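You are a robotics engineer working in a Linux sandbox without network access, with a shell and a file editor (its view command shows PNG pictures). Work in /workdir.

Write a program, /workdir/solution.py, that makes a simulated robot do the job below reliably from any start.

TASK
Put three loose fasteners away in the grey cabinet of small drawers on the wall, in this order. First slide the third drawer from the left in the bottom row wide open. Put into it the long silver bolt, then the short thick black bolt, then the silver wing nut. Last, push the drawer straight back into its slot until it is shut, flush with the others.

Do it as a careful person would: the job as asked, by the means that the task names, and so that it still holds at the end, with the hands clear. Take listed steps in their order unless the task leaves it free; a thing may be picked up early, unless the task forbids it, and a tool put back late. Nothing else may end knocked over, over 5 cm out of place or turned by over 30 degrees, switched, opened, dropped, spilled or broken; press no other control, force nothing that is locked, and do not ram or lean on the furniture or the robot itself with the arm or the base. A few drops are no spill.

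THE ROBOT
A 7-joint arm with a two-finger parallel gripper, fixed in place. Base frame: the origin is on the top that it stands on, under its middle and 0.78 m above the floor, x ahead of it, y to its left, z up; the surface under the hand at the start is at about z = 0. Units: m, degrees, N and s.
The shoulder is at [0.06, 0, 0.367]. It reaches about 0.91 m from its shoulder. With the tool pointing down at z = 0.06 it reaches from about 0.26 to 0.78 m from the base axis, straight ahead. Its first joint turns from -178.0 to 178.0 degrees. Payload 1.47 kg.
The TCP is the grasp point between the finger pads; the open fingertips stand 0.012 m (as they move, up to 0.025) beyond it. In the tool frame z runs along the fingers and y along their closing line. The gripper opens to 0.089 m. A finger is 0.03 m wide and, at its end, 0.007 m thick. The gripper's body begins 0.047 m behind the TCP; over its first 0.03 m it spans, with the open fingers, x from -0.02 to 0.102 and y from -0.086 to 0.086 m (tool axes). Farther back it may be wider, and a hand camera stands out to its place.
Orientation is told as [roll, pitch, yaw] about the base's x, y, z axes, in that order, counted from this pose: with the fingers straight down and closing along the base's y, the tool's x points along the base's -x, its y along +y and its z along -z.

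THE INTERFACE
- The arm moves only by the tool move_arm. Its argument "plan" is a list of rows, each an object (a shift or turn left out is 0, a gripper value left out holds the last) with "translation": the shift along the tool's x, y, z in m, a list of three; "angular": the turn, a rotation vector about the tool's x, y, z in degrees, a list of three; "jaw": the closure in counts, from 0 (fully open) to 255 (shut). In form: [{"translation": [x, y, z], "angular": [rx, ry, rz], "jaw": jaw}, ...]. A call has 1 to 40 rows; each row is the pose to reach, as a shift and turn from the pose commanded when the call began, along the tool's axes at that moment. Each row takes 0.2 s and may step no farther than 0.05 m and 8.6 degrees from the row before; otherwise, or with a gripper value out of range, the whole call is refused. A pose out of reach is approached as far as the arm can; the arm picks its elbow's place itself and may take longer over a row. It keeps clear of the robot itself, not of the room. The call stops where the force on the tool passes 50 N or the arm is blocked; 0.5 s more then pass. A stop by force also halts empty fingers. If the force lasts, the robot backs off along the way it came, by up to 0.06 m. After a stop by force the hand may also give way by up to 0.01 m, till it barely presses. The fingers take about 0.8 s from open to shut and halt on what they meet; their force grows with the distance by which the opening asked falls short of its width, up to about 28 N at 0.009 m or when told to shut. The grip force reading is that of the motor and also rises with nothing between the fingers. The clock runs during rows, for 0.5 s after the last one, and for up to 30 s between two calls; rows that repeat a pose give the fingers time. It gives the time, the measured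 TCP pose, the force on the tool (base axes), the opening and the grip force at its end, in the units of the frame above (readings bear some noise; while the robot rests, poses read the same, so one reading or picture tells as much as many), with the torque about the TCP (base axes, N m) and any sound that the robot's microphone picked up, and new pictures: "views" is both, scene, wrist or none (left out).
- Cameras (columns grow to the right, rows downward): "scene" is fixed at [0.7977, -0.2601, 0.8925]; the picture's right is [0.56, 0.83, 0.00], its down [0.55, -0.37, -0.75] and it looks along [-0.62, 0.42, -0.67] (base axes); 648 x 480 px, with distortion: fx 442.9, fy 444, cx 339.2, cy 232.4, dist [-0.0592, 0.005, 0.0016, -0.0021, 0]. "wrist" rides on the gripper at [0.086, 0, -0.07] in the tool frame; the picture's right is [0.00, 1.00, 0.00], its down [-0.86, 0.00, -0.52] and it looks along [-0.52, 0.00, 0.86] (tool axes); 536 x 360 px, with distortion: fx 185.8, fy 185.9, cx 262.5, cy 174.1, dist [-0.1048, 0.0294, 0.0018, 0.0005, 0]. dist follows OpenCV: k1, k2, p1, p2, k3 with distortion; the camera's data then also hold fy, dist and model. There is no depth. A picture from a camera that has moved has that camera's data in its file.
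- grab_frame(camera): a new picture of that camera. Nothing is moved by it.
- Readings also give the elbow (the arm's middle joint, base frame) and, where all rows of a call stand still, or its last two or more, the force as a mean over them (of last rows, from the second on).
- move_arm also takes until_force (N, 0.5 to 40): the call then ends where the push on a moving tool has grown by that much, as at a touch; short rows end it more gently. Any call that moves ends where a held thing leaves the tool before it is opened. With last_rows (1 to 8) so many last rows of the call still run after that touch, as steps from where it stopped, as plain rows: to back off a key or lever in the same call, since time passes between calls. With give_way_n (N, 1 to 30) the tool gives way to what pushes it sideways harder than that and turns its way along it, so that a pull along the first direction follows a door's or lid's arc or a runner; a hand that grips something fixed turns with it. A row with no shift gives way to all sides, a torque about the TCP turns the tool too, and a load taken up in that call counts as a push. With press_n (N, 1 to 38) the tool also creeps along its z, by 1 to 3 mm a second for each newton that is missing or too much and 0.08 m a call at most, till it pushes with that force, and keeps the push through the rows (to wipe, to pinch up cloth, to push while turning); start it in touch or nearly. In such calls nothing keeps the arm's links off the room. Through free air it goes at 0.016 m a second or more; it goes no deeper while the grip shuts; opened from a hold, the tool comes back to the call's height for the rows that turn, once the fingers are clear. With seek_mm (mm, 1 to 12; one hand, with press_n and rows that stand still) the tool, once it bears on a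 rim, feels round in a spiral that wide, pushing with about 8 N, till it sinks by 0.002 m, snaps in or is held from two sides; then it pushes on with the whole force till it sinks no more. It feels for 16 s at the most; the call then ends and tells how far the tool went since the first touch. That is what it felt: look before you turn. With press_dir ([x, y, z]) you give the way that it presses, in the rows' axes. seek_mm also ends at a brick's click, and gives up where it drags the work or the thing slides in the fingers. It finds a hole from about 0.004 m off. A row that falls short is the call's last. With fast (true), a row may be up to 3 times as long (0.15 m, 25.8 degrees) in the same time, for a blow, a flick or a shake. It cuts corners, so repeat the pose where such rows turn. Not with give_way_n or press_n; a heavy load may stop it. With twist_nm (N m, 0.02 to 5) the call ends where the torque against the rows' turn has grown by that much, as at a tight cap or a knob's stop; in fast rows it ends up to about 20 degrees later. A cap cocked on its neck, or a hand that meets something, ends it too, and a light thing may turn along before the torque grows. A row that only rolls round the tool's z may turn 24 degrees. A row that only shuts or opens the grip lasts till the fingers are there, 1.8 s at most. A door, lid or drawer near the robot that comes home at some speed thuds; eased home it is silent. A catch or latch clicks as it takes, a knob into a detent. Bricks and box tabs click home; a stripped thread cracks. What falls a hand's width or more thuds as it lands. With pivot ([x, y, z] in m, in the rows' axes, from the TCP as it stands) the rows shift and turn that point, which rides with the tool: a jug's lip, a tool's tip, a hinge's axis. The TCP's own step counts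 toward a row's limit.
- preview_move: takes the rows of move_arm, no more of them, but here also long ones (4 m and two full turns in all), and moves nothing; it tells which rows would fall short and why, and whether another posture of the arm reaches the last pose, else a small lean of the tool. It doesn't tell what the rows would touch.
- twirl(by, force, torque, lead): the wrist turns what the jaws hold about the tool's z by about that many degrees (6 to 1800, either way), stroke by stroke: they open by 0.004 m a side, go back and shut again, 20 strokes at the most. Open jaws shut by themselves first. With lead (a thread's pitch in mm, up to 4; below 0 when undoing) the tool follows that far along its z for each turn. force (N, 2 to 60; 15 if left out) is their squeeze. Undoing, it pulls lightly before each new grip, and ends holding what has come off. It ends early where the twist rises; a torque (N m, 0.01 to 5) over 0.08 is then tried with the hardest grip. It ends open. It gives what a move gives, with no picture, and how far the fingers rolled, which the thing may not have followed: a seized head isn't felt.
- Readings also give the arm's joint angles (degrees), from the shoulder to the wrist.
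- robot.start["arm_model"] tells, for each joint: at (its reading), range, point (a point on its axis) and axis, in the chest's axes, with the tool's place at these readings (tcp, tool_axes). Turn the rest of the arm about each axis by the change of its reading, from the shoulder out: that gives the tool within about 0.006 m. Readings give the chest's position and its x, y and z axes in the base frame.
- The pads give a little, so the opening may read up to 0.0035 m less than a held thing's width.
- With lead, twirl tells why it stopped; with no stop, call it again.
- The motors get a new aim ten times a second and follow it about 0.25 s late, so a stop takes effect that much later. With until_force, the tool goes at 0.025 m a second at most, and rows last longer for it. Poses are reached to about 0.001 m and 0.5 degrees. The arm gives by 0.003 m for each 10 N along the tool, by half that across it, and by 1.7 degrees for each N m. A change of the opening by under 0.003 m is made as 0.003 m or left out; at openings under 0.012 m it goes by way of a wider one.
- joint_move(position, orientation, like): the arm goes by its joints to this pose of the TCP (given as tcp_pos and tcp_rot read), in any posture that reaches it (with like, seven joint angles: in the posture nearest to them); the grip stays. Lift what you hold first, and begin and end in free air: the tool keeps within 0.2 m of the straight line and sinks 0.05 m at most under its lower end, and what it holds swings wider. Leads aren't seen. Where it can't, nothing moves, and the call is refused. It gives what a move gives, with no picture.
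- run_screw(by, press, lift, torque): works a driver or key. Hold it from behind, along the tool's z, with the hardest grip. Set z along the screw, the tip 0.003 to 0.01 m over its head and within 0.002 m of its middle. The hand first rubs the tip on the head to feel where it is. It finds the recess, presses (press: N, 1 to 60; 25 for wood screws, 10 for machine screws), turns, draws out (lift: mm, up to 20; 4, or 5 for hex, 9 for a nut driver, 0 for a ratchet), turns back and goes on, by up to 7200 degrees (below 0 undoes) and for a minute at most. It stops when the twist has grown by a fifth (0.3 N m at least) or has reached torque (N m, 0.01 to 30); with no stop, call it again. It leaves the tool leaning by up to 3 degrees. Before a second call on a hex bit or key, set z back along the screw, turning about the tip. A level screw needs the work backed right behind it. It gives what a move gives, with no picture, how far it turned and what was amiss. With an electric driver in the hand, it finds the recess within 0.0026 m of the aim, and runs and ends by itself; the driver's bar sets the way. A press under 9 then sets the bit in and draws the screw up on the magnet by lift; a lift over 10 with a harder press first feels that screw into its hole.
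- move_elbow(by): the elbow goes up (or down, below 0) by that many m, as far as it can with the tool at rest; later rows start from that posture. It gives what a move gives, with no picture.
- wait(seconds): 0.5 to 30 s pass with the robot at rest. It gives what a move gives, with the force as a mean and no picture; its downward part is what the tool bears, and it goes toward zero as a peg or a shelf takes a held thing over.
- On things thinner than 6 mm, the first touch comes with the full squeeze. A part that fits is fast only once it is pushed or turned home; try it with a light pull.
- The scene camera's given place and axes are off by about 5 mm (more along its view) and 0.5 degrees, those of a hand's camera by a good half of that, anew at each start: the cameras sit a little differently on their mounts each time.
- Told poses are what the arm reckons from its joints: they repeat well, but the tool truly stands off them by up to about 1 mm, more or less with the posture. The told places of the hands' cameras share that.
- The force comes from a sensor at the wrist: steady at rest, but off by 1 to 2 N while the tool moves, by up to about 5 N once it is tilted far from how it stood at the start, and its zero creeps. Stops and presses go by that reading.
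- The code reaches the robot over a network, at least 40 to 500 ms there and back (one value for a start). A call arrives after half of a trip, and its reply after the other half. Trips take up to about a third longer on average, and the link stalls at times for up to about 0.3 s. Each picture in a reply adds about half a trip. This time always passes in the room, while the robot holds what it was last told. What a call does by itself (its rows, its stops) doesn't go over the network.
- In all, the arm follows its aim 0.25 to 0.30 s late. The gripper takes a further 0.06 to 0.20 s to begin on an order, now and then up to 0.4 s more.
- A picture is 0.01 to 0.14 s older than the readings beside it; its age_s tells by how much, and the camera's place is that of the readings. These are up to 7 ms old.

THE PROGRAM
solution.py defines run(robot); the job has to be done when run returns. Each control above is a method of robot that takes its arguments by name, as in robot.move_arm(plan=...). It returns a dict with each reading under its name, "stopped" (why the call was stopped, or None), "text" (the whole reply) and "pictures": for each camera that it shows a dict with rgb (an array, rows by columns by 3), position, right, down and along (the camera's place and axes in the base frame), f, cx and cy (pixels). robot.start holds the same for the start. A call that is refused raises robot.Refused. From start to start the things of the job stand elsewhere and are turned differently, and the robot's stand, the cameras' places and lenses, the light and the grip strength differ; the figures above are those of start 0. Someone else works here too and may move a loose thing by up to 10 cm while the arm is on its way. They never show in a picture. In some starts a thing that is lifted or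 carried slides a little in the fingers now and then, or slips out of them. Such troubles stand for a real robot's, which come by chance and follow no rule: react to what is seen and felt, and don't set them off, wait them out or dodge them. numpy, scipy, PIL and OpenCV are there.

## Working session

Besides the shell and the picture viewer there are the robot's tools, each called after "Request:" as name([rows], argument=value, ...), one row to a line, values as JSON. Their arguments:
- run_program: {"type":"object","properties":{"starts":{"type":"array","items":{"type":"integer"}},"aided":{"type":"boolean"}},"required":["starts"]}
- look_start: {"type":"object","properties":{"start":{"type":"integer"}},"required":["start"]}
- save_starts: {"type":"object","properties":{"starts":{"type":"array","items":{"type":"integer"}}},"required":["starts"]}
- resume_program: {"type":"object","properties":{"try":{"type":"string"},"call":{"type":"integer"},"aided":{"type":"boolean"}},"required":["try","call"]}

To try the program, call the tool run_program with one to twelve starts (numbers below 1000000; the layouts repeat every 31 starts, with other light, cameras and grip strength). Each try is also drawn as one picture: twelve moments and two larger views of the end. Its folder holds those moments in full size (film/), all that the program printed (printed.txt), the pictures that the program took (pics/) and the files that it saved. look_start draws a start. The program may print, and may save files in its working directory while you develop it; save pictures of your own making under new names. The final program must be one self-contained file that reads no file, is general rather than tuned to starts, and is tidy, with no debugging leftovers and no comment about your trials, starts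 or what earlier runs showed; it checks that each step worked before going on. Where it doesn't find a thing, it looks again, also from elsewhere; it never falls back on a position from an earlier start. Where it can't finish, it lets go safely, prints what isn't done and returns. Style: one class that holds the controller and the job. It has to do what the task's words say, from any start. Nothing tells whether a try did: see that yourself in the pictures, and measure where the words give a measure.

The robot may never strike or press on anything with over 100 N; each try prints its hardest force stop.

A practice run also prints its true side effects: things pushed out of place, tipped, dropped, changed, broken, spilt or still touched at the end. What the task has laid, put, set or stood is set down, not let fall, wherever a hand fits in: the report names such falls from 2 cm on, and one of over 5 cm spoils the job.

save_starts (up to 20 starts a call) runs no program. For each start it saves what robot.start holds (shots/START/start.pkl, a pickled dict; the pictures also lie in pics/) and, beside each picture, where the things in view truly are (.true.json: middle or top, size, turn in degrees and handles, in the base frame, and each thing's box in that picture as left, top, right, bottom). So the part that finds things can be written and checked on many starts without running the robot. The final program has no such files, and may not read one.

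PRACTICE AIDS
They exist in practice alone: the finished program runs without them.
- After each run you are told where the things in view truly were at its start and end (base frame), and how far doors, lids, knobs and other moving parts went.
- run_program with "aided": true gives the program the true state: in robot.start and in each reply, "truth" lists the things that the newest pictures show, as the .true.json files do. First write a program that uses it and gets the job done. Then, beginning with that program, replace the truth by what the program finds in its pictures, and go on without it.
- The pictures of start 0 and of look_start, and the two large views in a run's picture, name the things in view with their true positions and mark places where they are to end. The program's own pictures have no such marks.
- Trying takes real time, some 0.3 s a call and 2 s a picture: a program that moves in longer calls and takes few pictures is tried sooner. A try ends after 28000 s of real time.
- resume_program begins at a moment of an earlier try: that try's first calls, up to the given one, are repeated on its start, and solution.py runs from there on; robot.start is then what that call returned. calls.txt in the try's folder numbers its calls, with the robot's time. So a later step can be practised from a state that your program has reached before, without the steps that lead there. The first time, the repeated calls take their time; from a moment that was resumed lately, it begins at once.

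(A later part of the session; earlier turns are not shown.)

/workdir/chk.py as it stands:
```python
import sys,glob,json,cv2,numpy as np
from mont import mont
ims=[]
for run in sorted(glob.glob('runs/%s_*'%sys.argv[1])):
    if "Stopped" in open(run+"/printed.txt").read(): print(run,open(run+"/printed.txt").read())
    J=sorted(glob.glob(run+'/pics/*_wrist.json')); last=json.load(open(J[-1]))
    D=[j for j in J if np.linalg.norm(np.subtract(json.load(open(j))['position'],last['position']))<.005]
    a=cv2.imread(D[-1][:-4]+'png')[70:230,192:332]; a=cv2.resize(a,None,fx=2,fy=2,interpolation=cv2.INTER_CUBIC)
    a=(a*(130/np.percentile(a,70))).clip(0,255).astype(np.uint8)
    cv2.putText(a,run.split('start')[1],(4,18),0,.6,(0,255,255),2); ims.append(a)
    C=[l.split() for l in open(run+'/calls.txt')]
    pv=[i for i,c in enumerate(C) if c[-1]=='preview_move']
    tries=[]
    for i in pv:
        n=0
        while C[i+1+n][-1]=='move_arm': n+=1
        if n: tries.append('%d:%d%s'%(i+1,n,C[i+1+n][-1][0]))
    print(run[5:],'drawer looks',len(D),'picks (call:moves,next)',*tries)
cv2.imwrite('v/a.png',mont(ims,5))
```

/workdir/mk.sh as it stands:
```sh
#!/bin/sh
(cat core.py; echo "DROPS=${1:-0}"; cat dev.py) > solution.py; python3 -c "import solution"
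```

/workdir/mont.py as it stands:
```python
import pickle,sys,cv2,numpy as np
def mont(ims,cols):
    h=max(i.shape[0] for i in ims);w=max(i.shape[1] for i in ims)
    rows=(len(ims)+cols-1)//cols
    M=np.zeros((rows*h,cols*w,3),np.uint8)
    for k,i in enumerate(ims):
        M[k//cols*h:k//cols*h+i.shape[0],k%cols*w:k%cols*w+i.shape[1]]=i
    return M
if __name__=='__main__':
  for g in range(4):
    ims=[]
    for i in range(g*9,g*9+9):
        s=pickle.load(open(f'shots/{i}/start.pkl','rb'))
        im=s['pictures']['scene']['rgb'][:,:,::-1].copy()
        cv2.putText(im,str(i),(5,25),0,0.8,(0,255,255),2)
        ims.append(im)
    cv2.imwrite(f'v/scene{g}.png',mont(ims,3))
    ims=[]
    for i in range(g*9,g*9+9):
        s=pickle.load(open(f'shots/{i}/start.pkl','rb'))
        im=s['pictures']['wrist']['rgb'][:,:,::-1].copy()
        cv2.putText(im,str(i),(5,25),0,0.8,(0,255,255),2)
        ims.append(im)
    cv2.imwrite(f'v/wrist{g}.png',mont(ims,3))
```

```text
truly, at the end (base frame, m): bottom third small parts cabinet drawer middle [0.792, 0.059, 0.249], slid to 0.0 (shut 0.0, open 0.125); black bolt middle [0.769, 0.034, 0.24], turned -135.0 degrees; second third small parts cabinet drawer middle [0.792, 0.059, 0.395], slid to 0.0 (shut 0.0, open 0.125); third third small parts cabinet drawer middle [0.792, 0.059, 0.322], slid to 0.0 (shut 0.0, open 0.125); bath lid middle [0.815, -0.118, 0.196], turned -45.0 degrees; second second small parts cabinet drawer middle [0.723, 0.127, 0.395], slid to 0.0 (shut 0.0, open 0.125); third second small parts cabinet drawer middle [0.723, 0.127, 0.322], slid to 0.0 (shut 0.0, open 0.125); second right small parts cabinet drawer middle [0.86, -0.01, 0.395], slid to 0.0 (shut 0.0, open 0.125); third right small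 parts cabinet drawer middle [0.86, -0.01, 0.322], slid to 0.0 (shut 0.0, open 0.125); top third small parts cabinet drawer middle [0.792, 0.059, 0.468], slid to 0.0 (shut 0.0, open 0.125); top second small parts cabinet drawer middle [0.723, 0.127, 0.468], slid to 0.0 (shut 0.0, open 0.125); top right small parts cabinet drawer middle [0.86, -0.01, 0.468], slid to 0.0 (shut 0.0, open 0.125); bottom second small parts cabinet drawer middle [0.723, 0.127, 0.249], slid to 0.0 (shut 0.0, open 0.125); bottom right small parts cabinet drawer middle [0.86, -0.01, 0.249], slid to 0.0 (shut 0.0, open 0.125); second left small parts cabinet drawer middle [0.654, 0.196, 0.395], slid to 0.0 (shut 0.0, open 0.125); third left small parts cabinet drawer middle [0.654, 0.196, 0.322], slid to 0.0 (shut 0.0, open 0.125)
truly, parts that move: bottom third small parts cabinet drawer slides from 0 (shut) to 125 (open) mm: 0 at the start, 0 to 124.8 on the way, 0 at the end; drill lever turns from 0 (shut) to 72 (open) degrees: -0 at the start, -0 to -0 on the way, -0 at the end; top left small parts cabinet drawer slides from 0 (shut) to 125 (open) mm: 0 at the start, 0 to 0 on the way, 0 at the end; top second small parts cabinet drawer slides from 0 (shut) to 125 (open) mm: 0 at the start, 0 to 0 on the way, 0 at the end; second left small parts cabinet drawer slides from 0 (shut) to 125 (open) mm: 0 at the start, 0 to 0 on the way, 0 at the end; second second small parts cabinet drawer slides from 0 (shut) to 125 (open) mm: 0 at the start, 0 to 0 on the way, 0 at the end; drill switch turns from 0 (shut) to 24 (open) degrees: 0 at the start, 0 to 0 on the way, 0 at the end; third left small parts cabinet drawer slides from 0 (shut) to 125 (open) mm: 0 at the start, 0 to 0 on the way,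 0 at the end

start 170: the program ran to its end; ended at 218 s after 97 calls; force stops 0; side effects: none; picture: runs/027_start170/film.png
truly, at the start (base frame, m): bottom third small parts cabinet drawer middle [0.418, 0.601, 0.249], slid to 0.0 (shut 0.0, open 0.125); bolt middle [0.47, -0.058, 0.009], turned -31.0 degrees; black bolt middle [0.487, 0.089, 0.008], turned 167.0 degrees; wing nut middle [0.688, -0.041, 0.01], turned 34.0 degrees; top second small parts cabinet drawer middle [0.321, 0.601, 0.468], slid to 0.0 (shut 0.0, open 0.125); top third small parts cabinet drawer middle [0.418, 0.601, 0.468], slid to 0.0 (shut 0.0, open 0.125); top left small parts cabinet drawer middle [0.224, 0.601, 0.468], slid to 0.0 (shut 0.0, open 0.125); second second small parts cabinet drawer middle [0.321, 0.601, 0.395], slid to 0.0 (shut 0.0, open 0.125); drill lever middle [0.095, 0.336, 0.263], turned to -0.0 degrees (shut 0.0, open 72.0); second third small parts cabinet drawer middle [0.418, 0.601, 0.395], slid to 0.0 (shut 0.0, open 0.125); second left small parts cabinet drawer middle [0.224, 0.601, 0.395], slid to 0.0 (shut 0.0, open 0.125); top right small parts cabinet drawer middle [0.515, 0.601, 0.468], slid to 0.0 (shut 0.0, open 0.125); third second small parts cabinet drawer middle [0.321, 0.601, 0.322], slid to 0.0 (shut 0.0, open 0.125); second right small parts cabinet drawer middle [0.515, 0.601, 0.395], slid to 0.0 (shut 0.0, open 0.125); third third small parts cabinet drawer middle [0.418, 0.601, 0.322], slid to 0.0 (shut 0.0, open 0.125)
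truly, at the end (base frame, m): bottom third small parts cabinet drawer middle [0.418, 0.601, 0.249], slid to 0.0 (shut 0.0, open 0.125); black bolt middle [0.418, 0.57, 0.24], turned 91.0 degrees; second third small parts cabinet drawer middle [0.418, 0.601, 0.395], slid to 0.0 (shut 0.0, open 0.125); third third small parts cabinet drawer middle [0.418, 0.601, 0.322], slid to 0.0 (shut 0.0, open 0.125); bath lid middle [0.56, 0.492, 0.196], turned 0.0 degrees; second right small parts cabinet drawer middle [0.515, 0.601, 0.395], slid to 0.0 (shut 0.0, open 0.125); second second small parts cabinet drawer middle [0.321, 0.601, 0.395], slid to 0.0 (shut 0.0, open 0.125); third right small parts cabinet drawer middle [0.515, 0.601, 0.322], slid to 0.0 (shut 0.0, open 0.125); third second small parts cabinet drawer middle [0.321, 0.601, 0.322], slid to 0.0 (shut 0.0, open 0.125); top third small parts cabinet drawer middle [0.418, 0.601, 0.468], slid to 0.0 (shut 0.0, open 0.125); top right small parts cabinet drawer middle [0.515, 0.601, 0.468], slid to 0.0 (shut 0.0, open 0.125); top second small parts cabinet drawer middle [0.321, 0.601, 0.468], slid to 0.0 (shut 0.0, open 0.125); bottom right small parts cabinet drawer middle [0.515, 0.601, 0.249], slid to 0.0 (shut 0.0, open 0.125); bottom second small parts cabinet drawer middle [0.321, 0.601, 0.249], slid to 0.0 (shut 0.0, open 0.125); second left small parts cabinet drawer middle [0.224, 0.601, 0.395], slid to 0.0 (shut 0.0, open 0.125); third left small parts cabinet drawer middle [0.224, 0.601, 0.322], slid to 0.0 (shut 0.0, open 0.125)
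truly, parts that move: bottom third small parts cabinet drawer slides from 0 (shut) to 125 (open) mm: 0 at the start, 0 to 124.8 on the way, 0 at the end; top second small parts cabinet drawer slides from 0 (shut) to 125 (open) mm: 0 at the start, 0 to 0 on the way, 0 at the end; top third small parts cabinet drawer slides from 0 (shut) to 125 (open) mm: 0 at the start, 0 to 0 on the way, 0 at the end; top left small parts cabinet drawer slides from 0 (shut) to 125 (open) mm: 0 at the start, 0 to 0 on the way, 0 at the end; second second small parts cabinet drawer slides from 0 (shut) to 125 (open) mm: 0 at the start, 0 to 0 on the way, 0 at the end; drill lever turns from 0 (shut) to 72 (open) degrees: -0 at the start, -0 to -0 on the way, -0 at the end; second third small parts cabinet drawer slides from 0 (shut) to 125 (open) mm: 0 at the start, 0 to 0 on the way, 0 at the end; second left small parts cabinet drawer slides from 0 (shut) to 125 (open) mm: 0 at the start, 0 to 0 on the way, 0 at the end

start 171: the program ran to its end; ended at 225 s after 109 calls; force stops 0; side effects: none; picture: runs/027_start171/film.png
truly, at the start (base frame, m): bottom third small parts cabinet drawer middle [0.756, 0.094, 0.249], slid to 0.0 (shut 0.0, open 0.125); bolt middle [0.381, -0.476, 0.009], turned -101.0 degrees; bottom third small parts cabinet drawer inside top [0.757, 0.095, 0.232], turned -45.0 degrees; black bolt middle [0.235, -0.336, 0.008], turned 112.0 degrees; wing nut middle [0.431, -0.234, 0.01], turned -12.0 degrees; drill lever middle [0.34, 0.135, 0.263], turned to -0.0 degrees (shut 0.0, open 72.0); top left small parts cabinet drawer middle [0.619, 0.231, 0.468], slid to 0.0 (shut 0.0, open 0.125); drill switch middle [0.31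, 0.169, 0.192], turned to 0.0 degrees (shut 0.0, open 24.0); second left small parts cabinet drawer middle [0.619, 0.231, 0.395], slid to 0.0 (shut 0.0, open 0.125); drill quill middle [0.332, 0.191, 0.168], slid to -0.0 (shut 0.0, open 0.036); top second small parts cabinet drawer middle [0.688, 0.162, 0.468], slid to 0.0 (shut 0.0, open 0.125); third left small parts cabinet drawer middle [0.619, 0.231, 0.322], slid to 0.0 (shut 0.0, open 0.125); second second small parts cabinet drawer middle [0.688, 0.162, 0.395], slid to 0.0 (shut 0.0, open 0.125); drill chuck middle [0.332, 0.191, 0.117], turned to 0.0 degrees (shut 0.0, open 360.0); third second small parts cabinet drawer middle [0.688, 0.162, 0.322], slid to 0.0 (shut 0.0, open 0.125); bottom left small parts cabinet drawer middle [0.619, 0.231, 0.249], slid to 0.0 (shut 0.0, open 0.125)
truly, at the end (base frame, m): bottom third small parts cabinet drawer middle [0.756, 0.094, 0.249], slid to 0.0 (shut 0.0, open 0.125); bottom third small parts cabinet drawer inside top [0.757, 0.095, 0.232], turned -45.0 degrees; black bolt middle [0.727, 0.064, 0.24], turned 49.0 degrees; wing nut middle [0.749, 0.088, 0.244], turned 48.0 degrees; second third small parts cabinet drawer middle [0.756, 0.094, 0.395], slid to 0.0 (shut 0.0, open 0.125); third third small parts cabinet drawer middle [0.756, 0.094, 0.322], slid to 0.0 (shut 0.0, open 0.125); bath lid middle [0.779, -0.083, 0.196], turned -45.0 degrees; second right small parts cabinet drawer middle [0.825, 0.025, 0.395], slid to 0.0 (shut 0.0, open 0.125); second second small parts cabinet drawer middle [0.688, 0.162, 0.395], slid to 0.0 (shut 0.0, open 0.125); third right small parts cabinet drawer middle [0.825, 0.025, 0.322], slid to 0.0 (shut 0.0, open 0.125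); third second small parts cabinet drawer middle [0.688, 0.162, 0.322], slid to 0.0 (shut 0.0, open 0.125); top third small parts cabinet drawer middle [0.756, 0.094, 0.468], slid to 0.0 (shut 0.0, open 0.125); top right small parts cabinet drawer middle [0.825, 0.025, 0.468], slid to 0.0 (shut 0.0, open 0.125); top second small parts cabinet drawer middle [0.688, 0.162, 0.468], slid to 0.0 (shut 0.0, open 0.125); bottom right small parts cabinet drawer middle [0.825, 0.025, 0.249], slid to 0.0 (shut 0.0, open 0.125); bottom second small parts cabinet drawer middle [0.688, 0.162, 0.249], slid to 0.0 (shut 0.0, open 0.125)
truly, parts that move: bottom third small parts cabinet drawer slides from 0 (shut) to 125 (open) mm: 0 at the start, 0 to 124.8 on the way, 0 at the end; drill lever turns from 0 (shut) to 72 (open) degrees: -0 at the start, -0 to -0 on the way, -0 at the end; top left small parts cabinet drawer slides from 0 (shut) to 125 (open) mm: 0 at the start, 0 to 0 on the way, 0 at the end; drill switch turns from 0 (shut) to 24 (open) degrees: 0 at the start, 0 to 0 on the way, 0 at the end; second left small parts cabinet drawer slides from 0 (shut) to 125 (open) mm: 0 at the start, 0 to 0 on the way, 0 at the end; drill quill slides from 0 (shut) to 36 (open) mm: -0 at the start, -0 to -0 on the way, -0 at the end; top second small parts cabinet drawer slides from 0 (shut) to 125 (open) mm: 0 at the start, 0 to 0 on the way, 0 at the end; third left small parts cabinet drawer slides from 0 (shut) to 125 (open) mm: 0 at the start, 0 to 0 on the way, 0 at the end

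start 173: the program ran to its end; ended at 256 s after 143 calls; force stops 0; side effects: none; picture: runs/027_start173/film.png
truly, at the start (base frame, m): bottom third small parts cabinet drawer middle [0.615, 0.165, 0.249], slid to 0.0 (shut 0.0, open 0.125); bolt middle [0.021, -0.197, 0.009], turned 148.0 degrees; bottom third small parts cabinet drawer inside top [0.616, 0.166, 0.232], turned -45.0 degrees; black bolt middle [0.266, -0.418, 0.008], turned 8.0 degrees; wing nut middle [0.328, -0.418, 0.01], turned 118.0 degrees
truly, at the end (base frame, m): bottom third small parts cabinet drawer middle [0.526, 0.076, 0.249], slid to 0.1248 (shut 0.0, open 0.125); bolt middle [0.124, 0.251, -0.727], turned -78.0 degrees; black bolt middle [0.266, -0.418, 0.008], turned 8.0 degrees; wing nut middle [0.328, -0.418, 0.01], turned 118.0 degrees; digital scale tare button middle [0.31, -0.085, 0.019], slid to -0.0 (shut 0.0, open 0.002); steel gear middle [0.385, -0.131, 0.009], turned -45.0 degrees; job card middle [0.453, -0.233, 0.001], turned -51.0 degrees; brass pulley middle [0.435, -0.081, 0.011], turned -45.0 degrees; inspection stamp middle [0.502, -0.12, 0.031], turned -22.0 degrees; measuring jug middle [0.589, -0.347, 0.065], turned -95.0 degrees; ink pad middle [0.573, -0.184, 0.008], turned -45.0 degrees; digital scale middle [0.332, 0.014, 0.009], turned -45.0 degrees; ultrasonic bath timer knob middle [0.594, -0.105, 0.032], turned to 0.0 degrees (shut 0.0, open 270.0)
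truly, parts that move: bottom third small parts cabinet drawer slides from 0 (shut) to 125 (open) mm: 0 at the start, 0 to 124.8 on the way, 124.8 at the end; top second small parts cabinet drawer slides from 0 (shut) to 125 (open) mm: 0 at the start, 0 to 0 on the way, 0 at the end; top third small parts cabinet drawer slides from 0 (shut) to 125 (open) mm: 0 at the start, 0 to 0 on the way, 0 at the end; top left small parts cabinet drawer slides from 0 (shut) to 125 (open) mm: 0 at the start, 0 to 0 on the way, 0 at the end; top right small parts cabinet drawer slides from 0 (shut) to 125 (open) mm: 0 at the start, 0 to 0 on the way, 0 at the end; second second small parts cabinet drawer slides from 0 (shut) to 125 (open) mm: 0 at the start, 0 to 0 on the way, 0 at the end; second third small parts cabinet drawer slides from 0 (shut) to 125 (open) mm: 0 at the start, 0 to 0 on the way, 0 at the end; second left small parts cabinet drawer slides from 0 (shut) to 125 (open) mm: 0 at the start, 0 to 0 on the way, 0 at the end
Stopped: the long bolt was not found. Not done: put away the long bolt, put away the black bolt, put away the wing nut, shut the drawer.

start 179: the program ran to its end; ended at 464 s after 257 calls; force stops 0; side effects: none; picture: runs/027_start179/film.png
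truly, at the start (base frame, m): bottom third small parts cabinet drawer middle [0.601, -0.369, 0.249], slid to 0.0 (shut 0.0, open 0.125); bolt middle [0.033, -0.204, 0.009], turned 59.0 degrees; bottom third small parts cabinet drawer inside top [0.602, -0.369, 0.232], turned -90.0 degrees; black bolt middle [0.064, -0.315, 0.008], turned -4.0 degrees; wing nut middle [0.014, -0.443, 0.01], turned -35.0 degrees; top left small parts cabinet drawer middle [0.601, -0.175, 0.468], slid to 0.0 (shut 0.0, open 0.125); second left small parts cabinet drawer middle [0.601, -0.175, 0.395], slid to 0.0 (shut 0.0, open 0.125); top second small parts cabinet drawer middle [0.601, -0.272, 0.468], slid to 0.0 (shut 0.0, open 0.125); second second small parts cabinet drawer middle [0.601, -0.272, 0.395], slid to 0.0 (shut 0.0, open 0.125); drill lever middle [0.336, -0.045, 0.263], turned to -0.0 degrees (shut 0.0, open 72.0); third left small parts cabinet drawer middle [0.601, -0.175, 0.322], slid to 0.0 (shut 0.0, open 0.125); top third small parts cabinet drawer middle [0.601, -0.369, 0.468], slid to 0.0 (shut 0.0, open 0.125); third second small parts cabinet drawer middle [0.601, -0.272, 0.322], slid to 0.0 (shut 0.0, open 0.125); second third small parts cabinet drawer middle [0.601, -0.369, 0.395], slid to 0.0 (shut 0.0, open 0.125); bottom left small parts cabinet drawer middle [0.601, -0.175, 0.249], slid to 0.0 (shut 0.0, open 0.125); drill switch middle [0.339, 0.0, 0.192], turned to 0.0 degrees (shut 0.0, open 24.0)
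truly, at the end (base frame, m): bottom third small parts cabinet drawer middle [0.601, -0.369, 0.249], slid to 0.0 (shut 0.0, open 0.125); bolt middle [0.621, -0.368, 0.24], turned -3.0 degrees; bottom third small parts cabinet drawer inside top [0.602, -0.369, 0.232], turned -90.0 degrees; black bolt middle [0.568, -0.37, 0.24], turned 0.0 degrees; second third small parts cabinet drawer middle [0.601, -0.369, 0.395], slid to 0.0 (shut 0.0, open 0.125); third third small parts cabinet drawer middle [0.601, -0.369, 0.322], slid to 0.0 (shut 0.0, open 0.125); bath lid middle [0.492, -0.51, 0.196], turned -90.0 degrees; second right small parts cabinet drawer middle [0.601, -0.466, 0.395], slid to 0.0 (shut 0.0, open 0.125); second second small parts cabinet drawer middle [0.601, -0.272, 0.395], slid to 0.0 (shut 0.0, open 0.125); third right small parts cabinet drawer middle [0.601, -0.466, 0.322], slid to 0.0 (shut 0.0, open 0.125); third second small parts cabinet drawer middle [0.601, -0.272, 0.322], slid to 0.0 (shut 0.0, open 0.125); top third small parts cabinet drawer middle [0.601, -0.369, 0.468], slid to 0.0 (shut 0.0, open 0.125); top right small parts cabinet drawer middle [0.601, -0.466, 0.468], slid to 0.0 (shut 0.0, open 0.125); top second small parts cabinet drawer middle [0.601, -0.272, 0.468], slid to 0.0 (shut 0.0, open 0.125); bottom right small parts cabinet drawer middle [0.601, -0.466, 0.249], slid to 0.0 (shut 0.0, open 0.125); bottom second small parts cabinet drawer middle [0.601, -0.272, 0.249], slid to 0.0 (shut 0.0, open 0.125)
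truly, parts that move: bottom third small parts cabinet drawer slides from 0 (shut) to 125 (open) mm: 0 at the start, 0 to 124.8 on the way, 0 at the end; top left small parts cabinet drawer slides from 0 (shut) to 125 (open) mm: 0 at the start, 0 to 0 on the way, 0 at the end; second left small parts cabinet drawer slides from 0 (shut) to 125 (open) mm: 0 at the start, 0 to 0 on the way, 0 at the end; top second small parts cabinet drawer slides from 0 (shut) to 125 (open) mm: 0 at the start, 0 to 0 on the way, 0 at the end; second second small parts cabinet drawer slides from 0 (shut) to 125 (open) mm: 0 at the start, 0 to 0 on the way, 0 at the end; drill lever turns from 0 (shut) to 72 (open) degrees: -0 at the start, -0 to -0 on the way, -0 at the end; third left small parts cabinet drawer slides from 0 (shut) to 125 (open) mm: 0 at the start, 0 to 0 on the way, 0 at the end; top third small parts cabinet drawer slides from 0 (shut) to 125 (open) mm: 0 at the start, 0 to 0 on the way, 0 at the end

start 180: the program ran to its end; ended at 259 s after 125 calls; force stops 0; side effects: none; picture: runs/027_start180/film.png
truly, at the start (base frame, m): bottom third small parts cabinet drawer middle [0.615, 0.165, 0.249], slid to 0.0 (shut 0.0, open 0.125); bolt middle [0.218, -0.246, 0.009], turned 140.0 degrees; black bolt middle [0.172, -0.163, 0.008], turned -144.0 degrees; wing nut middle [0.324, -0.437, 0.01], turned -46.0 degrees; top third small parts cabinet drawer middle [0.615, 0.165, 0.468], slid to 0.0 (shut 0.0, open 0.125); top second small parts cabinet drawer middle [0.546, 0.233, 0.468], slid to 0.0 (shut 0.0, open 0.125); top right small parts cabinet drawer middle [0.683, 0.096, 0.468], slid to 0.0 (shut 0.0, open 0.125); second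 third small parts cabinet drawer middle [0.615, 0.165, 0.395], slid to 0.0 (shut 0.0, open 0.125); second second small parts cabinet drawer middle [0.546, 0.233, 0.395], slid to 0.0 (shut 0.0, open 0.125); top left small parts cabinet drawer middle [0.477, 0.302, 0.468], slid to 0.0 (shut 0.0, open 0.125); second right small parts cabinet drawer middle [0.683, 0.096, 0.395], slid to 0.0 (shut 0.0, open 0.125); second left small parts cabinet drawer middle [0.477, 0.302, 0.395], slid to 0.0 (shut 0.0, open 0.125); third third small parts cabinet drawer middle [0.615, 0.165, 0.322], slid to 0.0 (shut 0.0, open 0.125); third second small parts cabinet drawer middle [0.546, 0.233, 0.322], slid to 0.0 (shut 0.0, open 0.125); third right small parts cabinet drawer middle [0.683, 0.096, 0.322], slid to 0.0 (shut 0.0, open 0.125); third left small parts cabinet drawer middle [0.477, 0.302, 0.322], slid to 0.0 (shut 0.0, open 0.125)
truly, at the end (base frame, m): bottom third small parts cabinet drawer middle [0.615, 0.165, 0.249], slid to 0.0 (shut 0.0, open 0.125); bottom third small parts cabinet drawer inside top [0.616, 0.166, 0.232], turned -45.0 degrees; black bolt middle [0.596, 0.146, 0.24], turned -136.0 degrees; wing nut middle [0.589, 0.17, 0.237], turned -91.0 degrees; second third small parts cabinet drawer middle [0.615, 0.165, 0.395], slid to 0.0 (shut 0.0, open 0.125); third third small parts cabinet drawer middle [0.615, 0.165, 0.322], slid to 0.0 (shut 0.0, open 0.125); bath lid middle [0.638, -0.012, 0.196], turned -45.0 degrees; second second small parts cabinet drawer middle [0.546, 0.233, 0.395], slid to 0.0 (shut 0.0, open 0.125); second right small parts cabinet drawer middle [0.683, 0.096, 0.395], slid to 0.0 (shut 0.0, open 0.125); third second small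 parts cabinet drawer middle [0.546, 0.233, 0.322], slid to 0.0 (shut 0.0, open 0.125); third right small parts cabinet drawer middle [0.683, 0.096, 0.322], slid to 0.0 (shut 0.0, open 0.125); top third small parts cabinet drawer middle [0.615, 0.165, 0.468], slid to 0.0 (shut 0.0, open 0.125); top second small parts cabinet drawer middle [0.546, 0.233, 0.468], slid to 0.0 (shut 0.0, open 0.125); top right small parts cabinet drawer middle [0.683, 0.096, 0.468], slid to 0.0 (shut 0.0, open 0.125); bottom second small parts cabinet drawer middle [0.546, 0.233, 0.249], slid to 0.0 (shut 0.0, open 0.125); bottom right small parts cabinet drawer middle [0.683, 0.096, 0.249], slid to 0.0 (shut 0.0, open 0.125)
truly, parts that move: bottom third small parts cabinet drawer slides from 0 (shut) to 125 (open) mm: 0 at the start, 0 to 124.8 on the way, 0 at the end; top third small parts cabinet drawer slides from 0 (shut) to 125 (open) mm: 0 at the start, 0 to 0 on the way, 0 at the end; top second small parts cabinet drawer slides from 0 (shut) to 125 (open) mm: 0 at the start, 0 to 0 on the way, 0 at the end; top right small parts cabinet drawer slides from 0 (shut) to 125 (open) mm: 0 at the start, 0 to 0 on the way, 0 at the end; second third small parts cabinet drawer slides from 0 (shut) to 125 (open) mm: 0 at the start, 0 to 0 on the way, 0 at the end; second second small parts cabinet drawer slides from 0 (shut) to 125 (open) mm: 0 at the start, 0 to 0 on the way, 0 at the end; top left small parts cabinet drawer slides from 0 (shut) to 125 (open) mm: 0 at the start, 0 to 0 on the way, 0 at the end; second right small parts cabinet drawer slides from 0 (shut) to 125 (open) mm: 0 at the start, 0 to 0 on the way, 0 at the end
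```

```bash
cd /workdir && python3 chk.py 027 2>&1 | grep -v '^$'; python3 - <<'EOF'
for s,a,b in ((158,30,63),(173,30,143),(179,30,257)):
    C=[l.split() for l in open(f'runs/027_start{s}/calls.txt')]
    out=[];prev=None
    for i in range(a-1,min(b,len(C))):
        k=C[i][-1][0]
        if k=='p' and prev=='p' and i+1<len(C) and C[i+1][-1][0]=='p': out[-1]+='p'; continue
        out.append('%s:%.1f%s'%(C[i][0],float(C[i][1])-float(C[i-1][1]),k) if k!='g' else 'g'); prev=k
    print(s,' '.join(out))
EOF
```

```text
027_start155 drawer looks 4 picks (call:moves,next) 38:7j 50:13g 71:13g 92:13g
027_start156 drawer looks 4 picks (call:moves,next) 35:13g 56:13g 77:13g
runs/027_start158 Stopped: the long bolt was not found. Not done: put away the long bolt, put away the black bolt, put away the wing nut, shut the drawer.
027_start158 drawer looks 5 picks (call:moves,next) 35:7j
027_start159 drawer looks 4 picks (call:moves,next) 38:8j 51:13g 72:13g 93:13g
027_start161 drawer looks 4 picks (call:moves,next) 38:13g 59:13g 80:13g
027_start168 drawer looks 4 picks (call:moves,next) 35:13g 56:13g 77:13g
027_start169 drawer looks 4 picks (call:moves,next) 38:13g 59:13g 80:13g
027_start170 drawer looks 4 picks (call:moves,next) 35:13g 56:13g 77:13g
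027_start171 drawer looks 4 picks (call:moves,next) 35:13g 56:13g 77:7j 89:13g
runs/027_start173 Stopped: the long bolt was not found. Not done: put away the long bolt, put away the black bolt, put away the wing nut, shut the drawer.
027_start173 drawer looks 10 picks (call:moves,next) 52:8j 77:8j 94:7j
027_start179 drawer looks 4 picks (call:moves,next) 35:13g 56:13g 77:8j 90:8j 113:5j 133:5j 153:5j 173:5j 214:8j 237:13g
027_start180 drawer looks 4 picks (call:moves,next) 38:7j 50:13g 71:13g 92:8j 105:13g
158 30:1.7m 31:0.8j g 33:5.6j g 35:0.8p 36:1.4m 37:4.6m 38:2.8m 39:1.4m 40:1.2m 41:2.1m 42:1.8m 43:3.8j g 45:3.0j g 47:3.0j g 49:0.8m 50:1.4j g 52:2.5j g 54:2.5j g 56:2.2m 57:1.7j g 59:4.0j g 61:4.1j g 63:3.3m
173 30:2.5j g 32:2.0m 33:1.1j g 35:6.0j g 37:1.6pp 39:0.4p 40:3.9j g 42:2.0pppppppppp 52:0.3p 53:2.6m 54:5.1m 55:3.1m 56:1.6m 57:1.5m 58:1.3m 59:2.8m 60:1.7m 61:2.2j g 63:5.4j g 65:1.5pp 67:0.4p 68:3.9j g 70:1.9ppppppp 77:0.3p 78:2.2m 79:5.1m 80:3.1m 81:1.7m 82:1.5m 83:1.4m 84:2.7m 85:1.7m 86:2.1j g 88:5.5j g 90:1.5pppp 94:0.5p 95:2.0m 96:5.1m 97:3.3m 98:1.7m 99:1.4m 100:2.8m 101:1.9m 102:3.8j g 104:3.0j g 106:3.0j g 108:1.9m 109:1.8j g 111:2.6j g 113:3.0j g 115:2.6m 116:1.7j g 118:3.4j g 120:4.4j g 122:2.8m 123:1.1j g 125:2.8j g 127:2.9j g 129:1.7m 130:1.7j g 132:3.2j g 134:2.7j g 136:2.2m 137:1.8j g 139:4.1j g 141:3.5j g 143:3.9m
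179 30:1.6m 31:1.1j g 33:3.6j g 35:0.7p 36:1.4m 37:4.9m 38:2.8m 39:1.4m 40:1.4m 41:2.3m 42:3.4m 43:2.3m 44:4.5m 45:2.3m 46:1.5m 47:3.1m 48:1.6m g 50:2.2m 51:0.9m 52:1.5j g 54:3.3j g 56:1.9p 57:1.5m 58:4.6m 59:2.9m 60:1.5m 61:1.4m 62:2.2m 63:3.1m 64:2.2m 65:4.0m 66:3.1m 67:1.0m 68:2.8m 69:1.4m g 71:2.3m 72:0.8m 73:2.2j g 75:3.3j g 77:0.4p 78:1.4m 79:4.6m 80:2.9m 81:1.4m 82:1.2m 83:1.6m 84:2.2m 85:1.5m 86:1.6j g 88:2.4j g 90:0.4p 91:1.4m 92:4.9m 93:2.8m 94:1.4m 95:1.2m 96:2.3m 97:2.6m 98:1.6m 99:2.2j g 101:3.1j g 103:3.6j g 105:1.6m 106:1.5j g 108:3.1j g 110:2.8j g 112:1.9j 113:0.2p 114:2.6m 115:4.6m 116:1.8m 117:2.7m 118:1.4m 119:2.0j g 121:3.0j g 123:3.5j g 125:1.4m 126:1.3j g 128:3.1j g 130:2.0j g 132:1.7j 133:0.2p 134:2.6m 135:4.7m 136:1.8m 137:2.6m 138:1.9m 139:2.0j g 141:3.1j g 143:3.5j g 145:1.4m 146:1.5j g 148:3.1j g 150:1.9j g 152:2.6j 153:0.2p 154:1.8m 155:5.6m 156:1.8m 157:2.6m 158:1.4m 159:2.1j g 161:2.3j g 163:3.4j g 165:1.3m 166:1.4j g 168:3.2j g 170:2.8j g 172:2.8j 173:0.2p 174:1.9m 175:4.8m 176:1.6m 177:3.4m 178:1.4m 179:1.6j g 181:2.3j g 183:2.7j g 185:1.4m 186:1.5j g 188:2.3j g 190:2.8j g 192:2.1m 193:2.5j g 195:3.9j g 197:3.6j g 199:2.8m 200:1.0j g 202:2.2j g 204:2.9j g 206:1.4m 207:1.5j g 209:2.3j g 211:2.9j g 213:2.7j 214:0.2p 215:2.6m 216:4.8m 217:3.2m 218:1.4m 219:1.2m 220:1.3m 221:2.8m 222:1.2m 223:2.3j g 225:2.2j g 227:2.7j g 229:1.5m 230:1.3j g 232:3.1j g 234:1.9j g 236:3.2j 237:0.3p 238:1.8m 239:4.8m 240:3.2m 241:1.4m 242:1.2m 243:3.7m 244:3.0m 245:2.3m 246:3.9m 247:1.5m 248:1.0m 249:2.7m 250:1.4m g 252:2.2m 253:5.5j 254:2.0m 255:4.5m 256:2.4m 257:2.4m
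```

View /workdir/runs/027_start158/film.png

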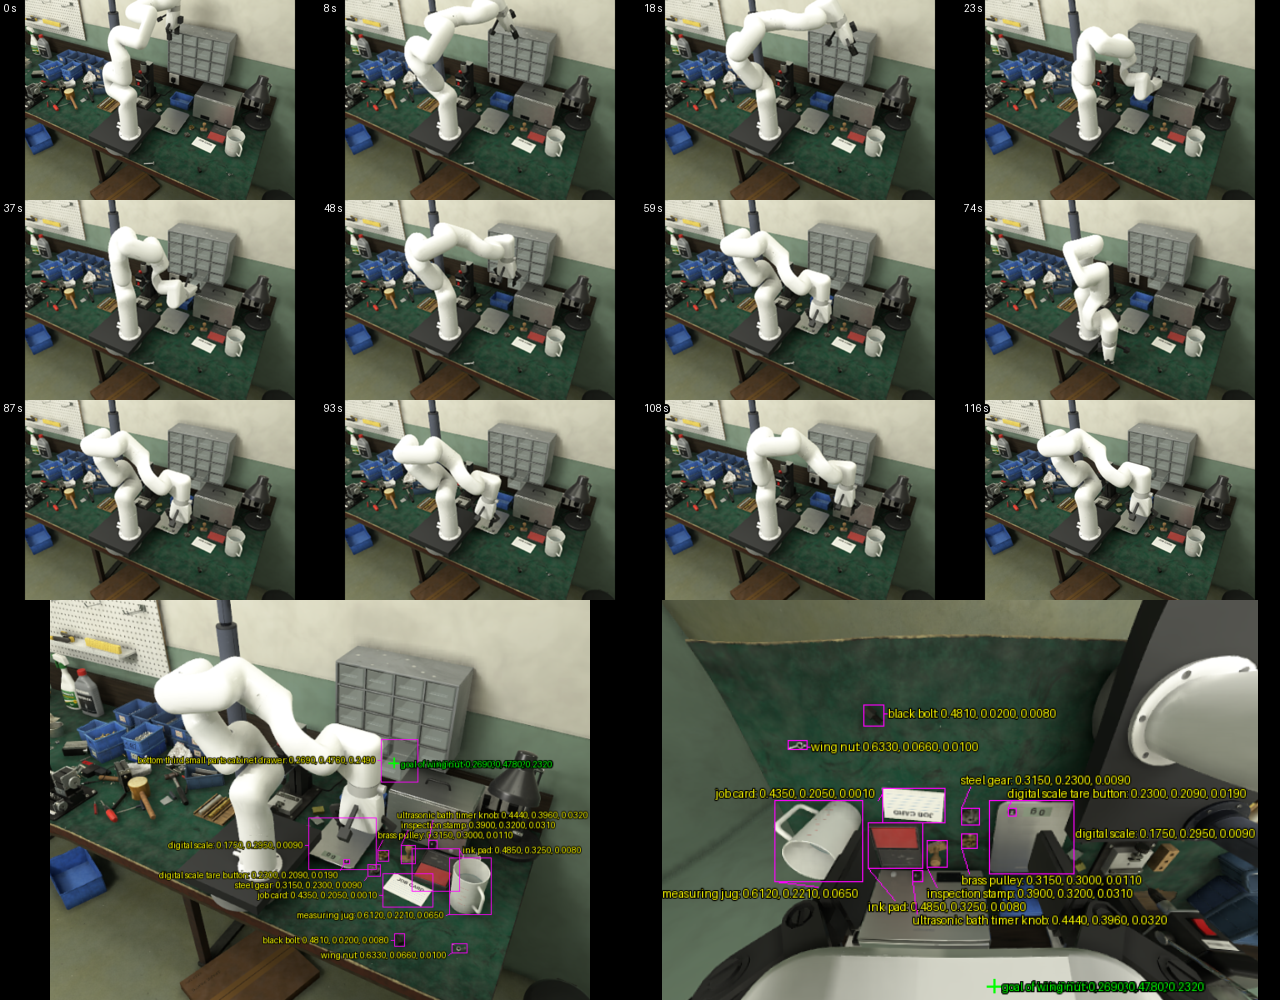

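```bash
cd /workdir && cat dev.py rep.py lg.py && ./mk.sh
```

```text
import pickle, time, traceback
LOG = []
def say(*a): LOG.append(' '.join(str(x) for x in a))
class Tap:
    def __init__(s, robot):
        s.r = robot; s.start = robot.start; s.Refused = robot.Refused; s.log = [('start', robot.start, None)]; s.job = None; s.n = 0
        s.truth = {t['name']: t for t in robot.start.get('truth', [])}
    def __getattr__(s, name):
        def call(**k):
            st = [f.name for f in traceback.extract_stack()[:-1]]
            tag = '>'.join([n for n in st[st.index('run') + 2:] if n not in ('move', 'touch', 'shift', 'look', 'swing', '<genexpr>', 'survey', 'put_away', 'run', 'prepare', '<module>')][-2:])
            s.n += 1
            try: rep = getattr(s.r, name)(**k)
            except s.Refused as e:
                say(s.n, tag, name, 'REFUSED', e); raise
            j = s.job
            s.log.append((tag, rep, (j.origin.copy(), j.axes.copy())))
            for t in rep.get('truth', []): s.truth[t['name']] = t
            if 'tcp_pos' in rep:
                ex = [l for l in rep['text'].split('\n') if (':' not in l or l.startswith('sound')) and not l.startswith('stopped')]
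                say('%3d %-24s %s t%.0f' % (s.n, tag, name[0], rep['time_s']), (j.axes.T @ (rep['tcp_pos'] - j.origin) * 1000).round(1), 'F', (j.axes.T @ rep['contact_force']).round(1), 'w%.1f' % (rep['width'] * 1000), np.round(rep['joint angles']).astype(int), 'g%.0f' % rep['gripper_force'], (rep['stopped'] or '').split(';')[0].replace('the force on the tool changed by as much as was asked', 'TOUCH'), ' '.join(ex))
            return rep
        return call
class Dev(Job):
    def err(s, yaw, place):
        d = [t for n, t in s.robot.truth.items() if n.startswith('bottom third') and 'axis' in t]
        if not d: return ''
        d = d[0]; Y = -np.array(d['axis']); C = np.c_[np.cross(Y, [0, 0, 1]), Y, [0, 0, 1]]
        o = np.array(d['handles'][0]) - np.array(d['axis']) * d['now'] + Y * .013; o[2] = 0
        A = C.T @ s.axes @ s.turn([0, 0, 1], yaw)
        return 'err %s yaw %.2f' % ((C.T @ (s.origin + s.axes @ place - o) * 1000).round(1)[:2], np.degrees(np.arctan2(A[1, 0], A[0, 0])))
    def match_grid(s, *a, **k):
        r = super().match_grid(*a, **k); say('    GRID %.2f' % r[0], s.err(*r[1:])); return r
    def set_frame(s, yaw, place):
        super().set_frame(yaw, place); say('    FRAME', s.err(0, np.zeros(3)))
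    def true_pose(s, name):
        t = s.robot.truth.get({'long bolt': 'bolt'}.get(name, name))
        if t is None: return None
        p = s.axes.T @ (t['centre'] - s.origin); p[2] = 0
        return p, np.radians(t['yaw']) - np.arctan2(s.axes[1, 0], s.axes[0, 0])
    def truths(s):
        return [(n[:5], (s.axes.T @ (t['centre'] - s.origin) * 1000).round().astype(int).tolist(), round(t['yaw'] - np.degrees(np.arctan2(s.axes[1, 0], s.axes[0, 0]))), round(t['tilt'])) for n, t in s.robot.truth.items() if n in ('bolt', 'black bolt', 'wing nut')]
    def drawer_gain(s):
        r = super().drawer_gain(); say('    GAIN', r, s.truths()); return r
    def fit(s, view, name, near):
        r = super().fit(view, name, near); s.fits.append((name[0], round(float(r[0]), 2), (r[1][:2] * 1000).round().astype(int).tolist())); return r
    def error(s, name, r):
        t = s.true_pose(name)
        if not (r and t): return ''
        d = (r.place - t[0]) * 1000; k = 2 if name == 'wing nut' else 1
        return 'err side %.1f along %.1f dh %.0f' % (d @ s.rot[:, 1], d[:2] @ s.rot[:2, 0], np.degrees(s.wrap(k * (r.heading - t[1]))) / k)
    def spot(s, view, name, area, *a, **k):
        s.fits = []; r = super().spot(view, name, area, *a, **k)
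        say('    SPOT', name, 'CH' * ('earlier' in view), r and ((r.place[:2] * 1000).round(), round(np.degrees(r.heading))), s.error(name, r), len(s.fits), [f for f in s.fits if f[1] > .3]); return r
    def search_changes(s, name):
        r = super().search_changes(name); say('    CHANGE', name, r and (r.place * 1000).round(), s.error(name, r), [t for t in s.truths() if t[0] == {'long ': 'bolt'}.get(name[:5], name[:5])]); return r
    if DROPS:
        def put_away(s, name):
            s.drops = DROPS[['long bolt', 'black bolt', 'wing nut'].index(name)]; s.name = name; s.rng = np.random.default_rng(int(s.robot.start['tcp_pos'][0] * 1e4) % 1000 + len(name))
            return super().put_away(name)
        def carry(s, pos, rot):
            if s.drops == 0 or pos[2] < .3: return super().carry(pos, rot)
            s.drops -= 1; a = s.rng.uniform(.05, 1.2); p = s.pos + min(a, 1) * (pos - s.pos) + [0, max(0, a - 1) * .4, 0]
            if super().carry(p, s.downward(-np.pi / 2 + s.rng.uniform(-.8, .8))): s.grip(.05); s.robot.wait(seconds=1.5); say('    DROP', s.name, (p * 1000).round())
            return False
    def pick(s, name, g):
        say('    PICK', name, (g.pos * 1000).round(), round(np.degrees(g.heading)), 'open %.0f' % (g.opening * 1000)); r = super().pick(name, g); say('    HELD', r, '%.1f' % (s.width * 1000)); return r
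    def in_reach(s, g):
        r = super().in_reach(g); say('    REACH', r, 'tilt %.0f' % np.degrees(np.arccos(min(1, -g.rot[2, 2]))), 'clear %.3f' % s.plate_clearance(g.pos, g.rot)); return r
def run(robot):
    np.set_printoptions(suppress=True, linewidth=200)
    tap = Tap(robot); job = Dev(tap); tap.job = job
    try: job.run()
    finally:
        pickle.dump(tap.log, open('log.pkl', 'wb')); open('dev.txt', 'w').write('\n'.join(LOG) + '\n')
import sys,glob,re
V=len(sys.argv)>2
for run in sorted(glob.glob('runs/%s_*'%sys.argv[1])):
    try: L=open(run+'/dev.txt').read().split('\n')
    except Exception: print(run,'no log'); continue
    g=[l.split()[1] for l in L if 'GRID' in l]; fr=[l.strip()[10:] for l in L if 'FRAME' in l]
    print('==',run[5:],'grid',' '.join(g),'gain',*[l.split()[1] for l in L if 'GAIN' in l][1:],'frame',fr[-1:] ,'calls',len([l for l in L if re.match(r'\s*\d+ ',l)]))
    for l in L:
        if 'SPOT' in l and not V and ' None' in l: pass
        elif 'SPOT' in l:
            m=re.search(r'side (\S+) along (\S+) dh (\S+)',l); sc=max([float(x) for x in re.findall(r"\('%s', (?:np.float\d+\()?([\d.]+)"%l.split()[1][0],l)]+[0])
            if V or ' CH ' not in l and (not m or abs(float(m[1]))>6 or abs(float(m[2]))>9 or 10<abs(float(m[3])) or sc<.7): print('  ',re.sub(r"np\.float\d+\(|array\(|[()',]|err ",'',l.strip()[5:])[:150])
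        elif 'pick>grip' in l and (' w0.' in l or ' w-0' in l): print('   empty grasp',l[:4])
        elif 'CHANGE' in l or 'DROP' in l: print(re.sub(r"[()',]|err ",'',l)[:150])
        elif 'REACH' in l and ('False' in l or 'tilt 0' not in l): print(l[:80])
        elif 'REFUSED' in l or 'left the tool' in l or 'out of reach' in l or 'put_back' in l: print(l[:60],l[l.rfind(' g'):][:90])
    print('   ',*[l[l.find('['):] for l in L if 'GAIN' in l][-1:])
import pickle,cv2,numpy as np,glob
def pics(run,tag=None,cam='wrist'):
    L=pickle.load(open(f'runs/{run}/log.pkl','rb'))
    return [(i,t,r,f) for i,(t,r,f) in enumerate(L) if i and cam in r.get('pictures',{}) and (tag is None or tag in t)]
def im(r,cam='wrist',txt=''):
    a=r['pictures'][cam]['rgb'][:,:,::-1].copy(); cv2.putText(a,txt,(5,15),0,.5,(0,255,255),1); return a
```

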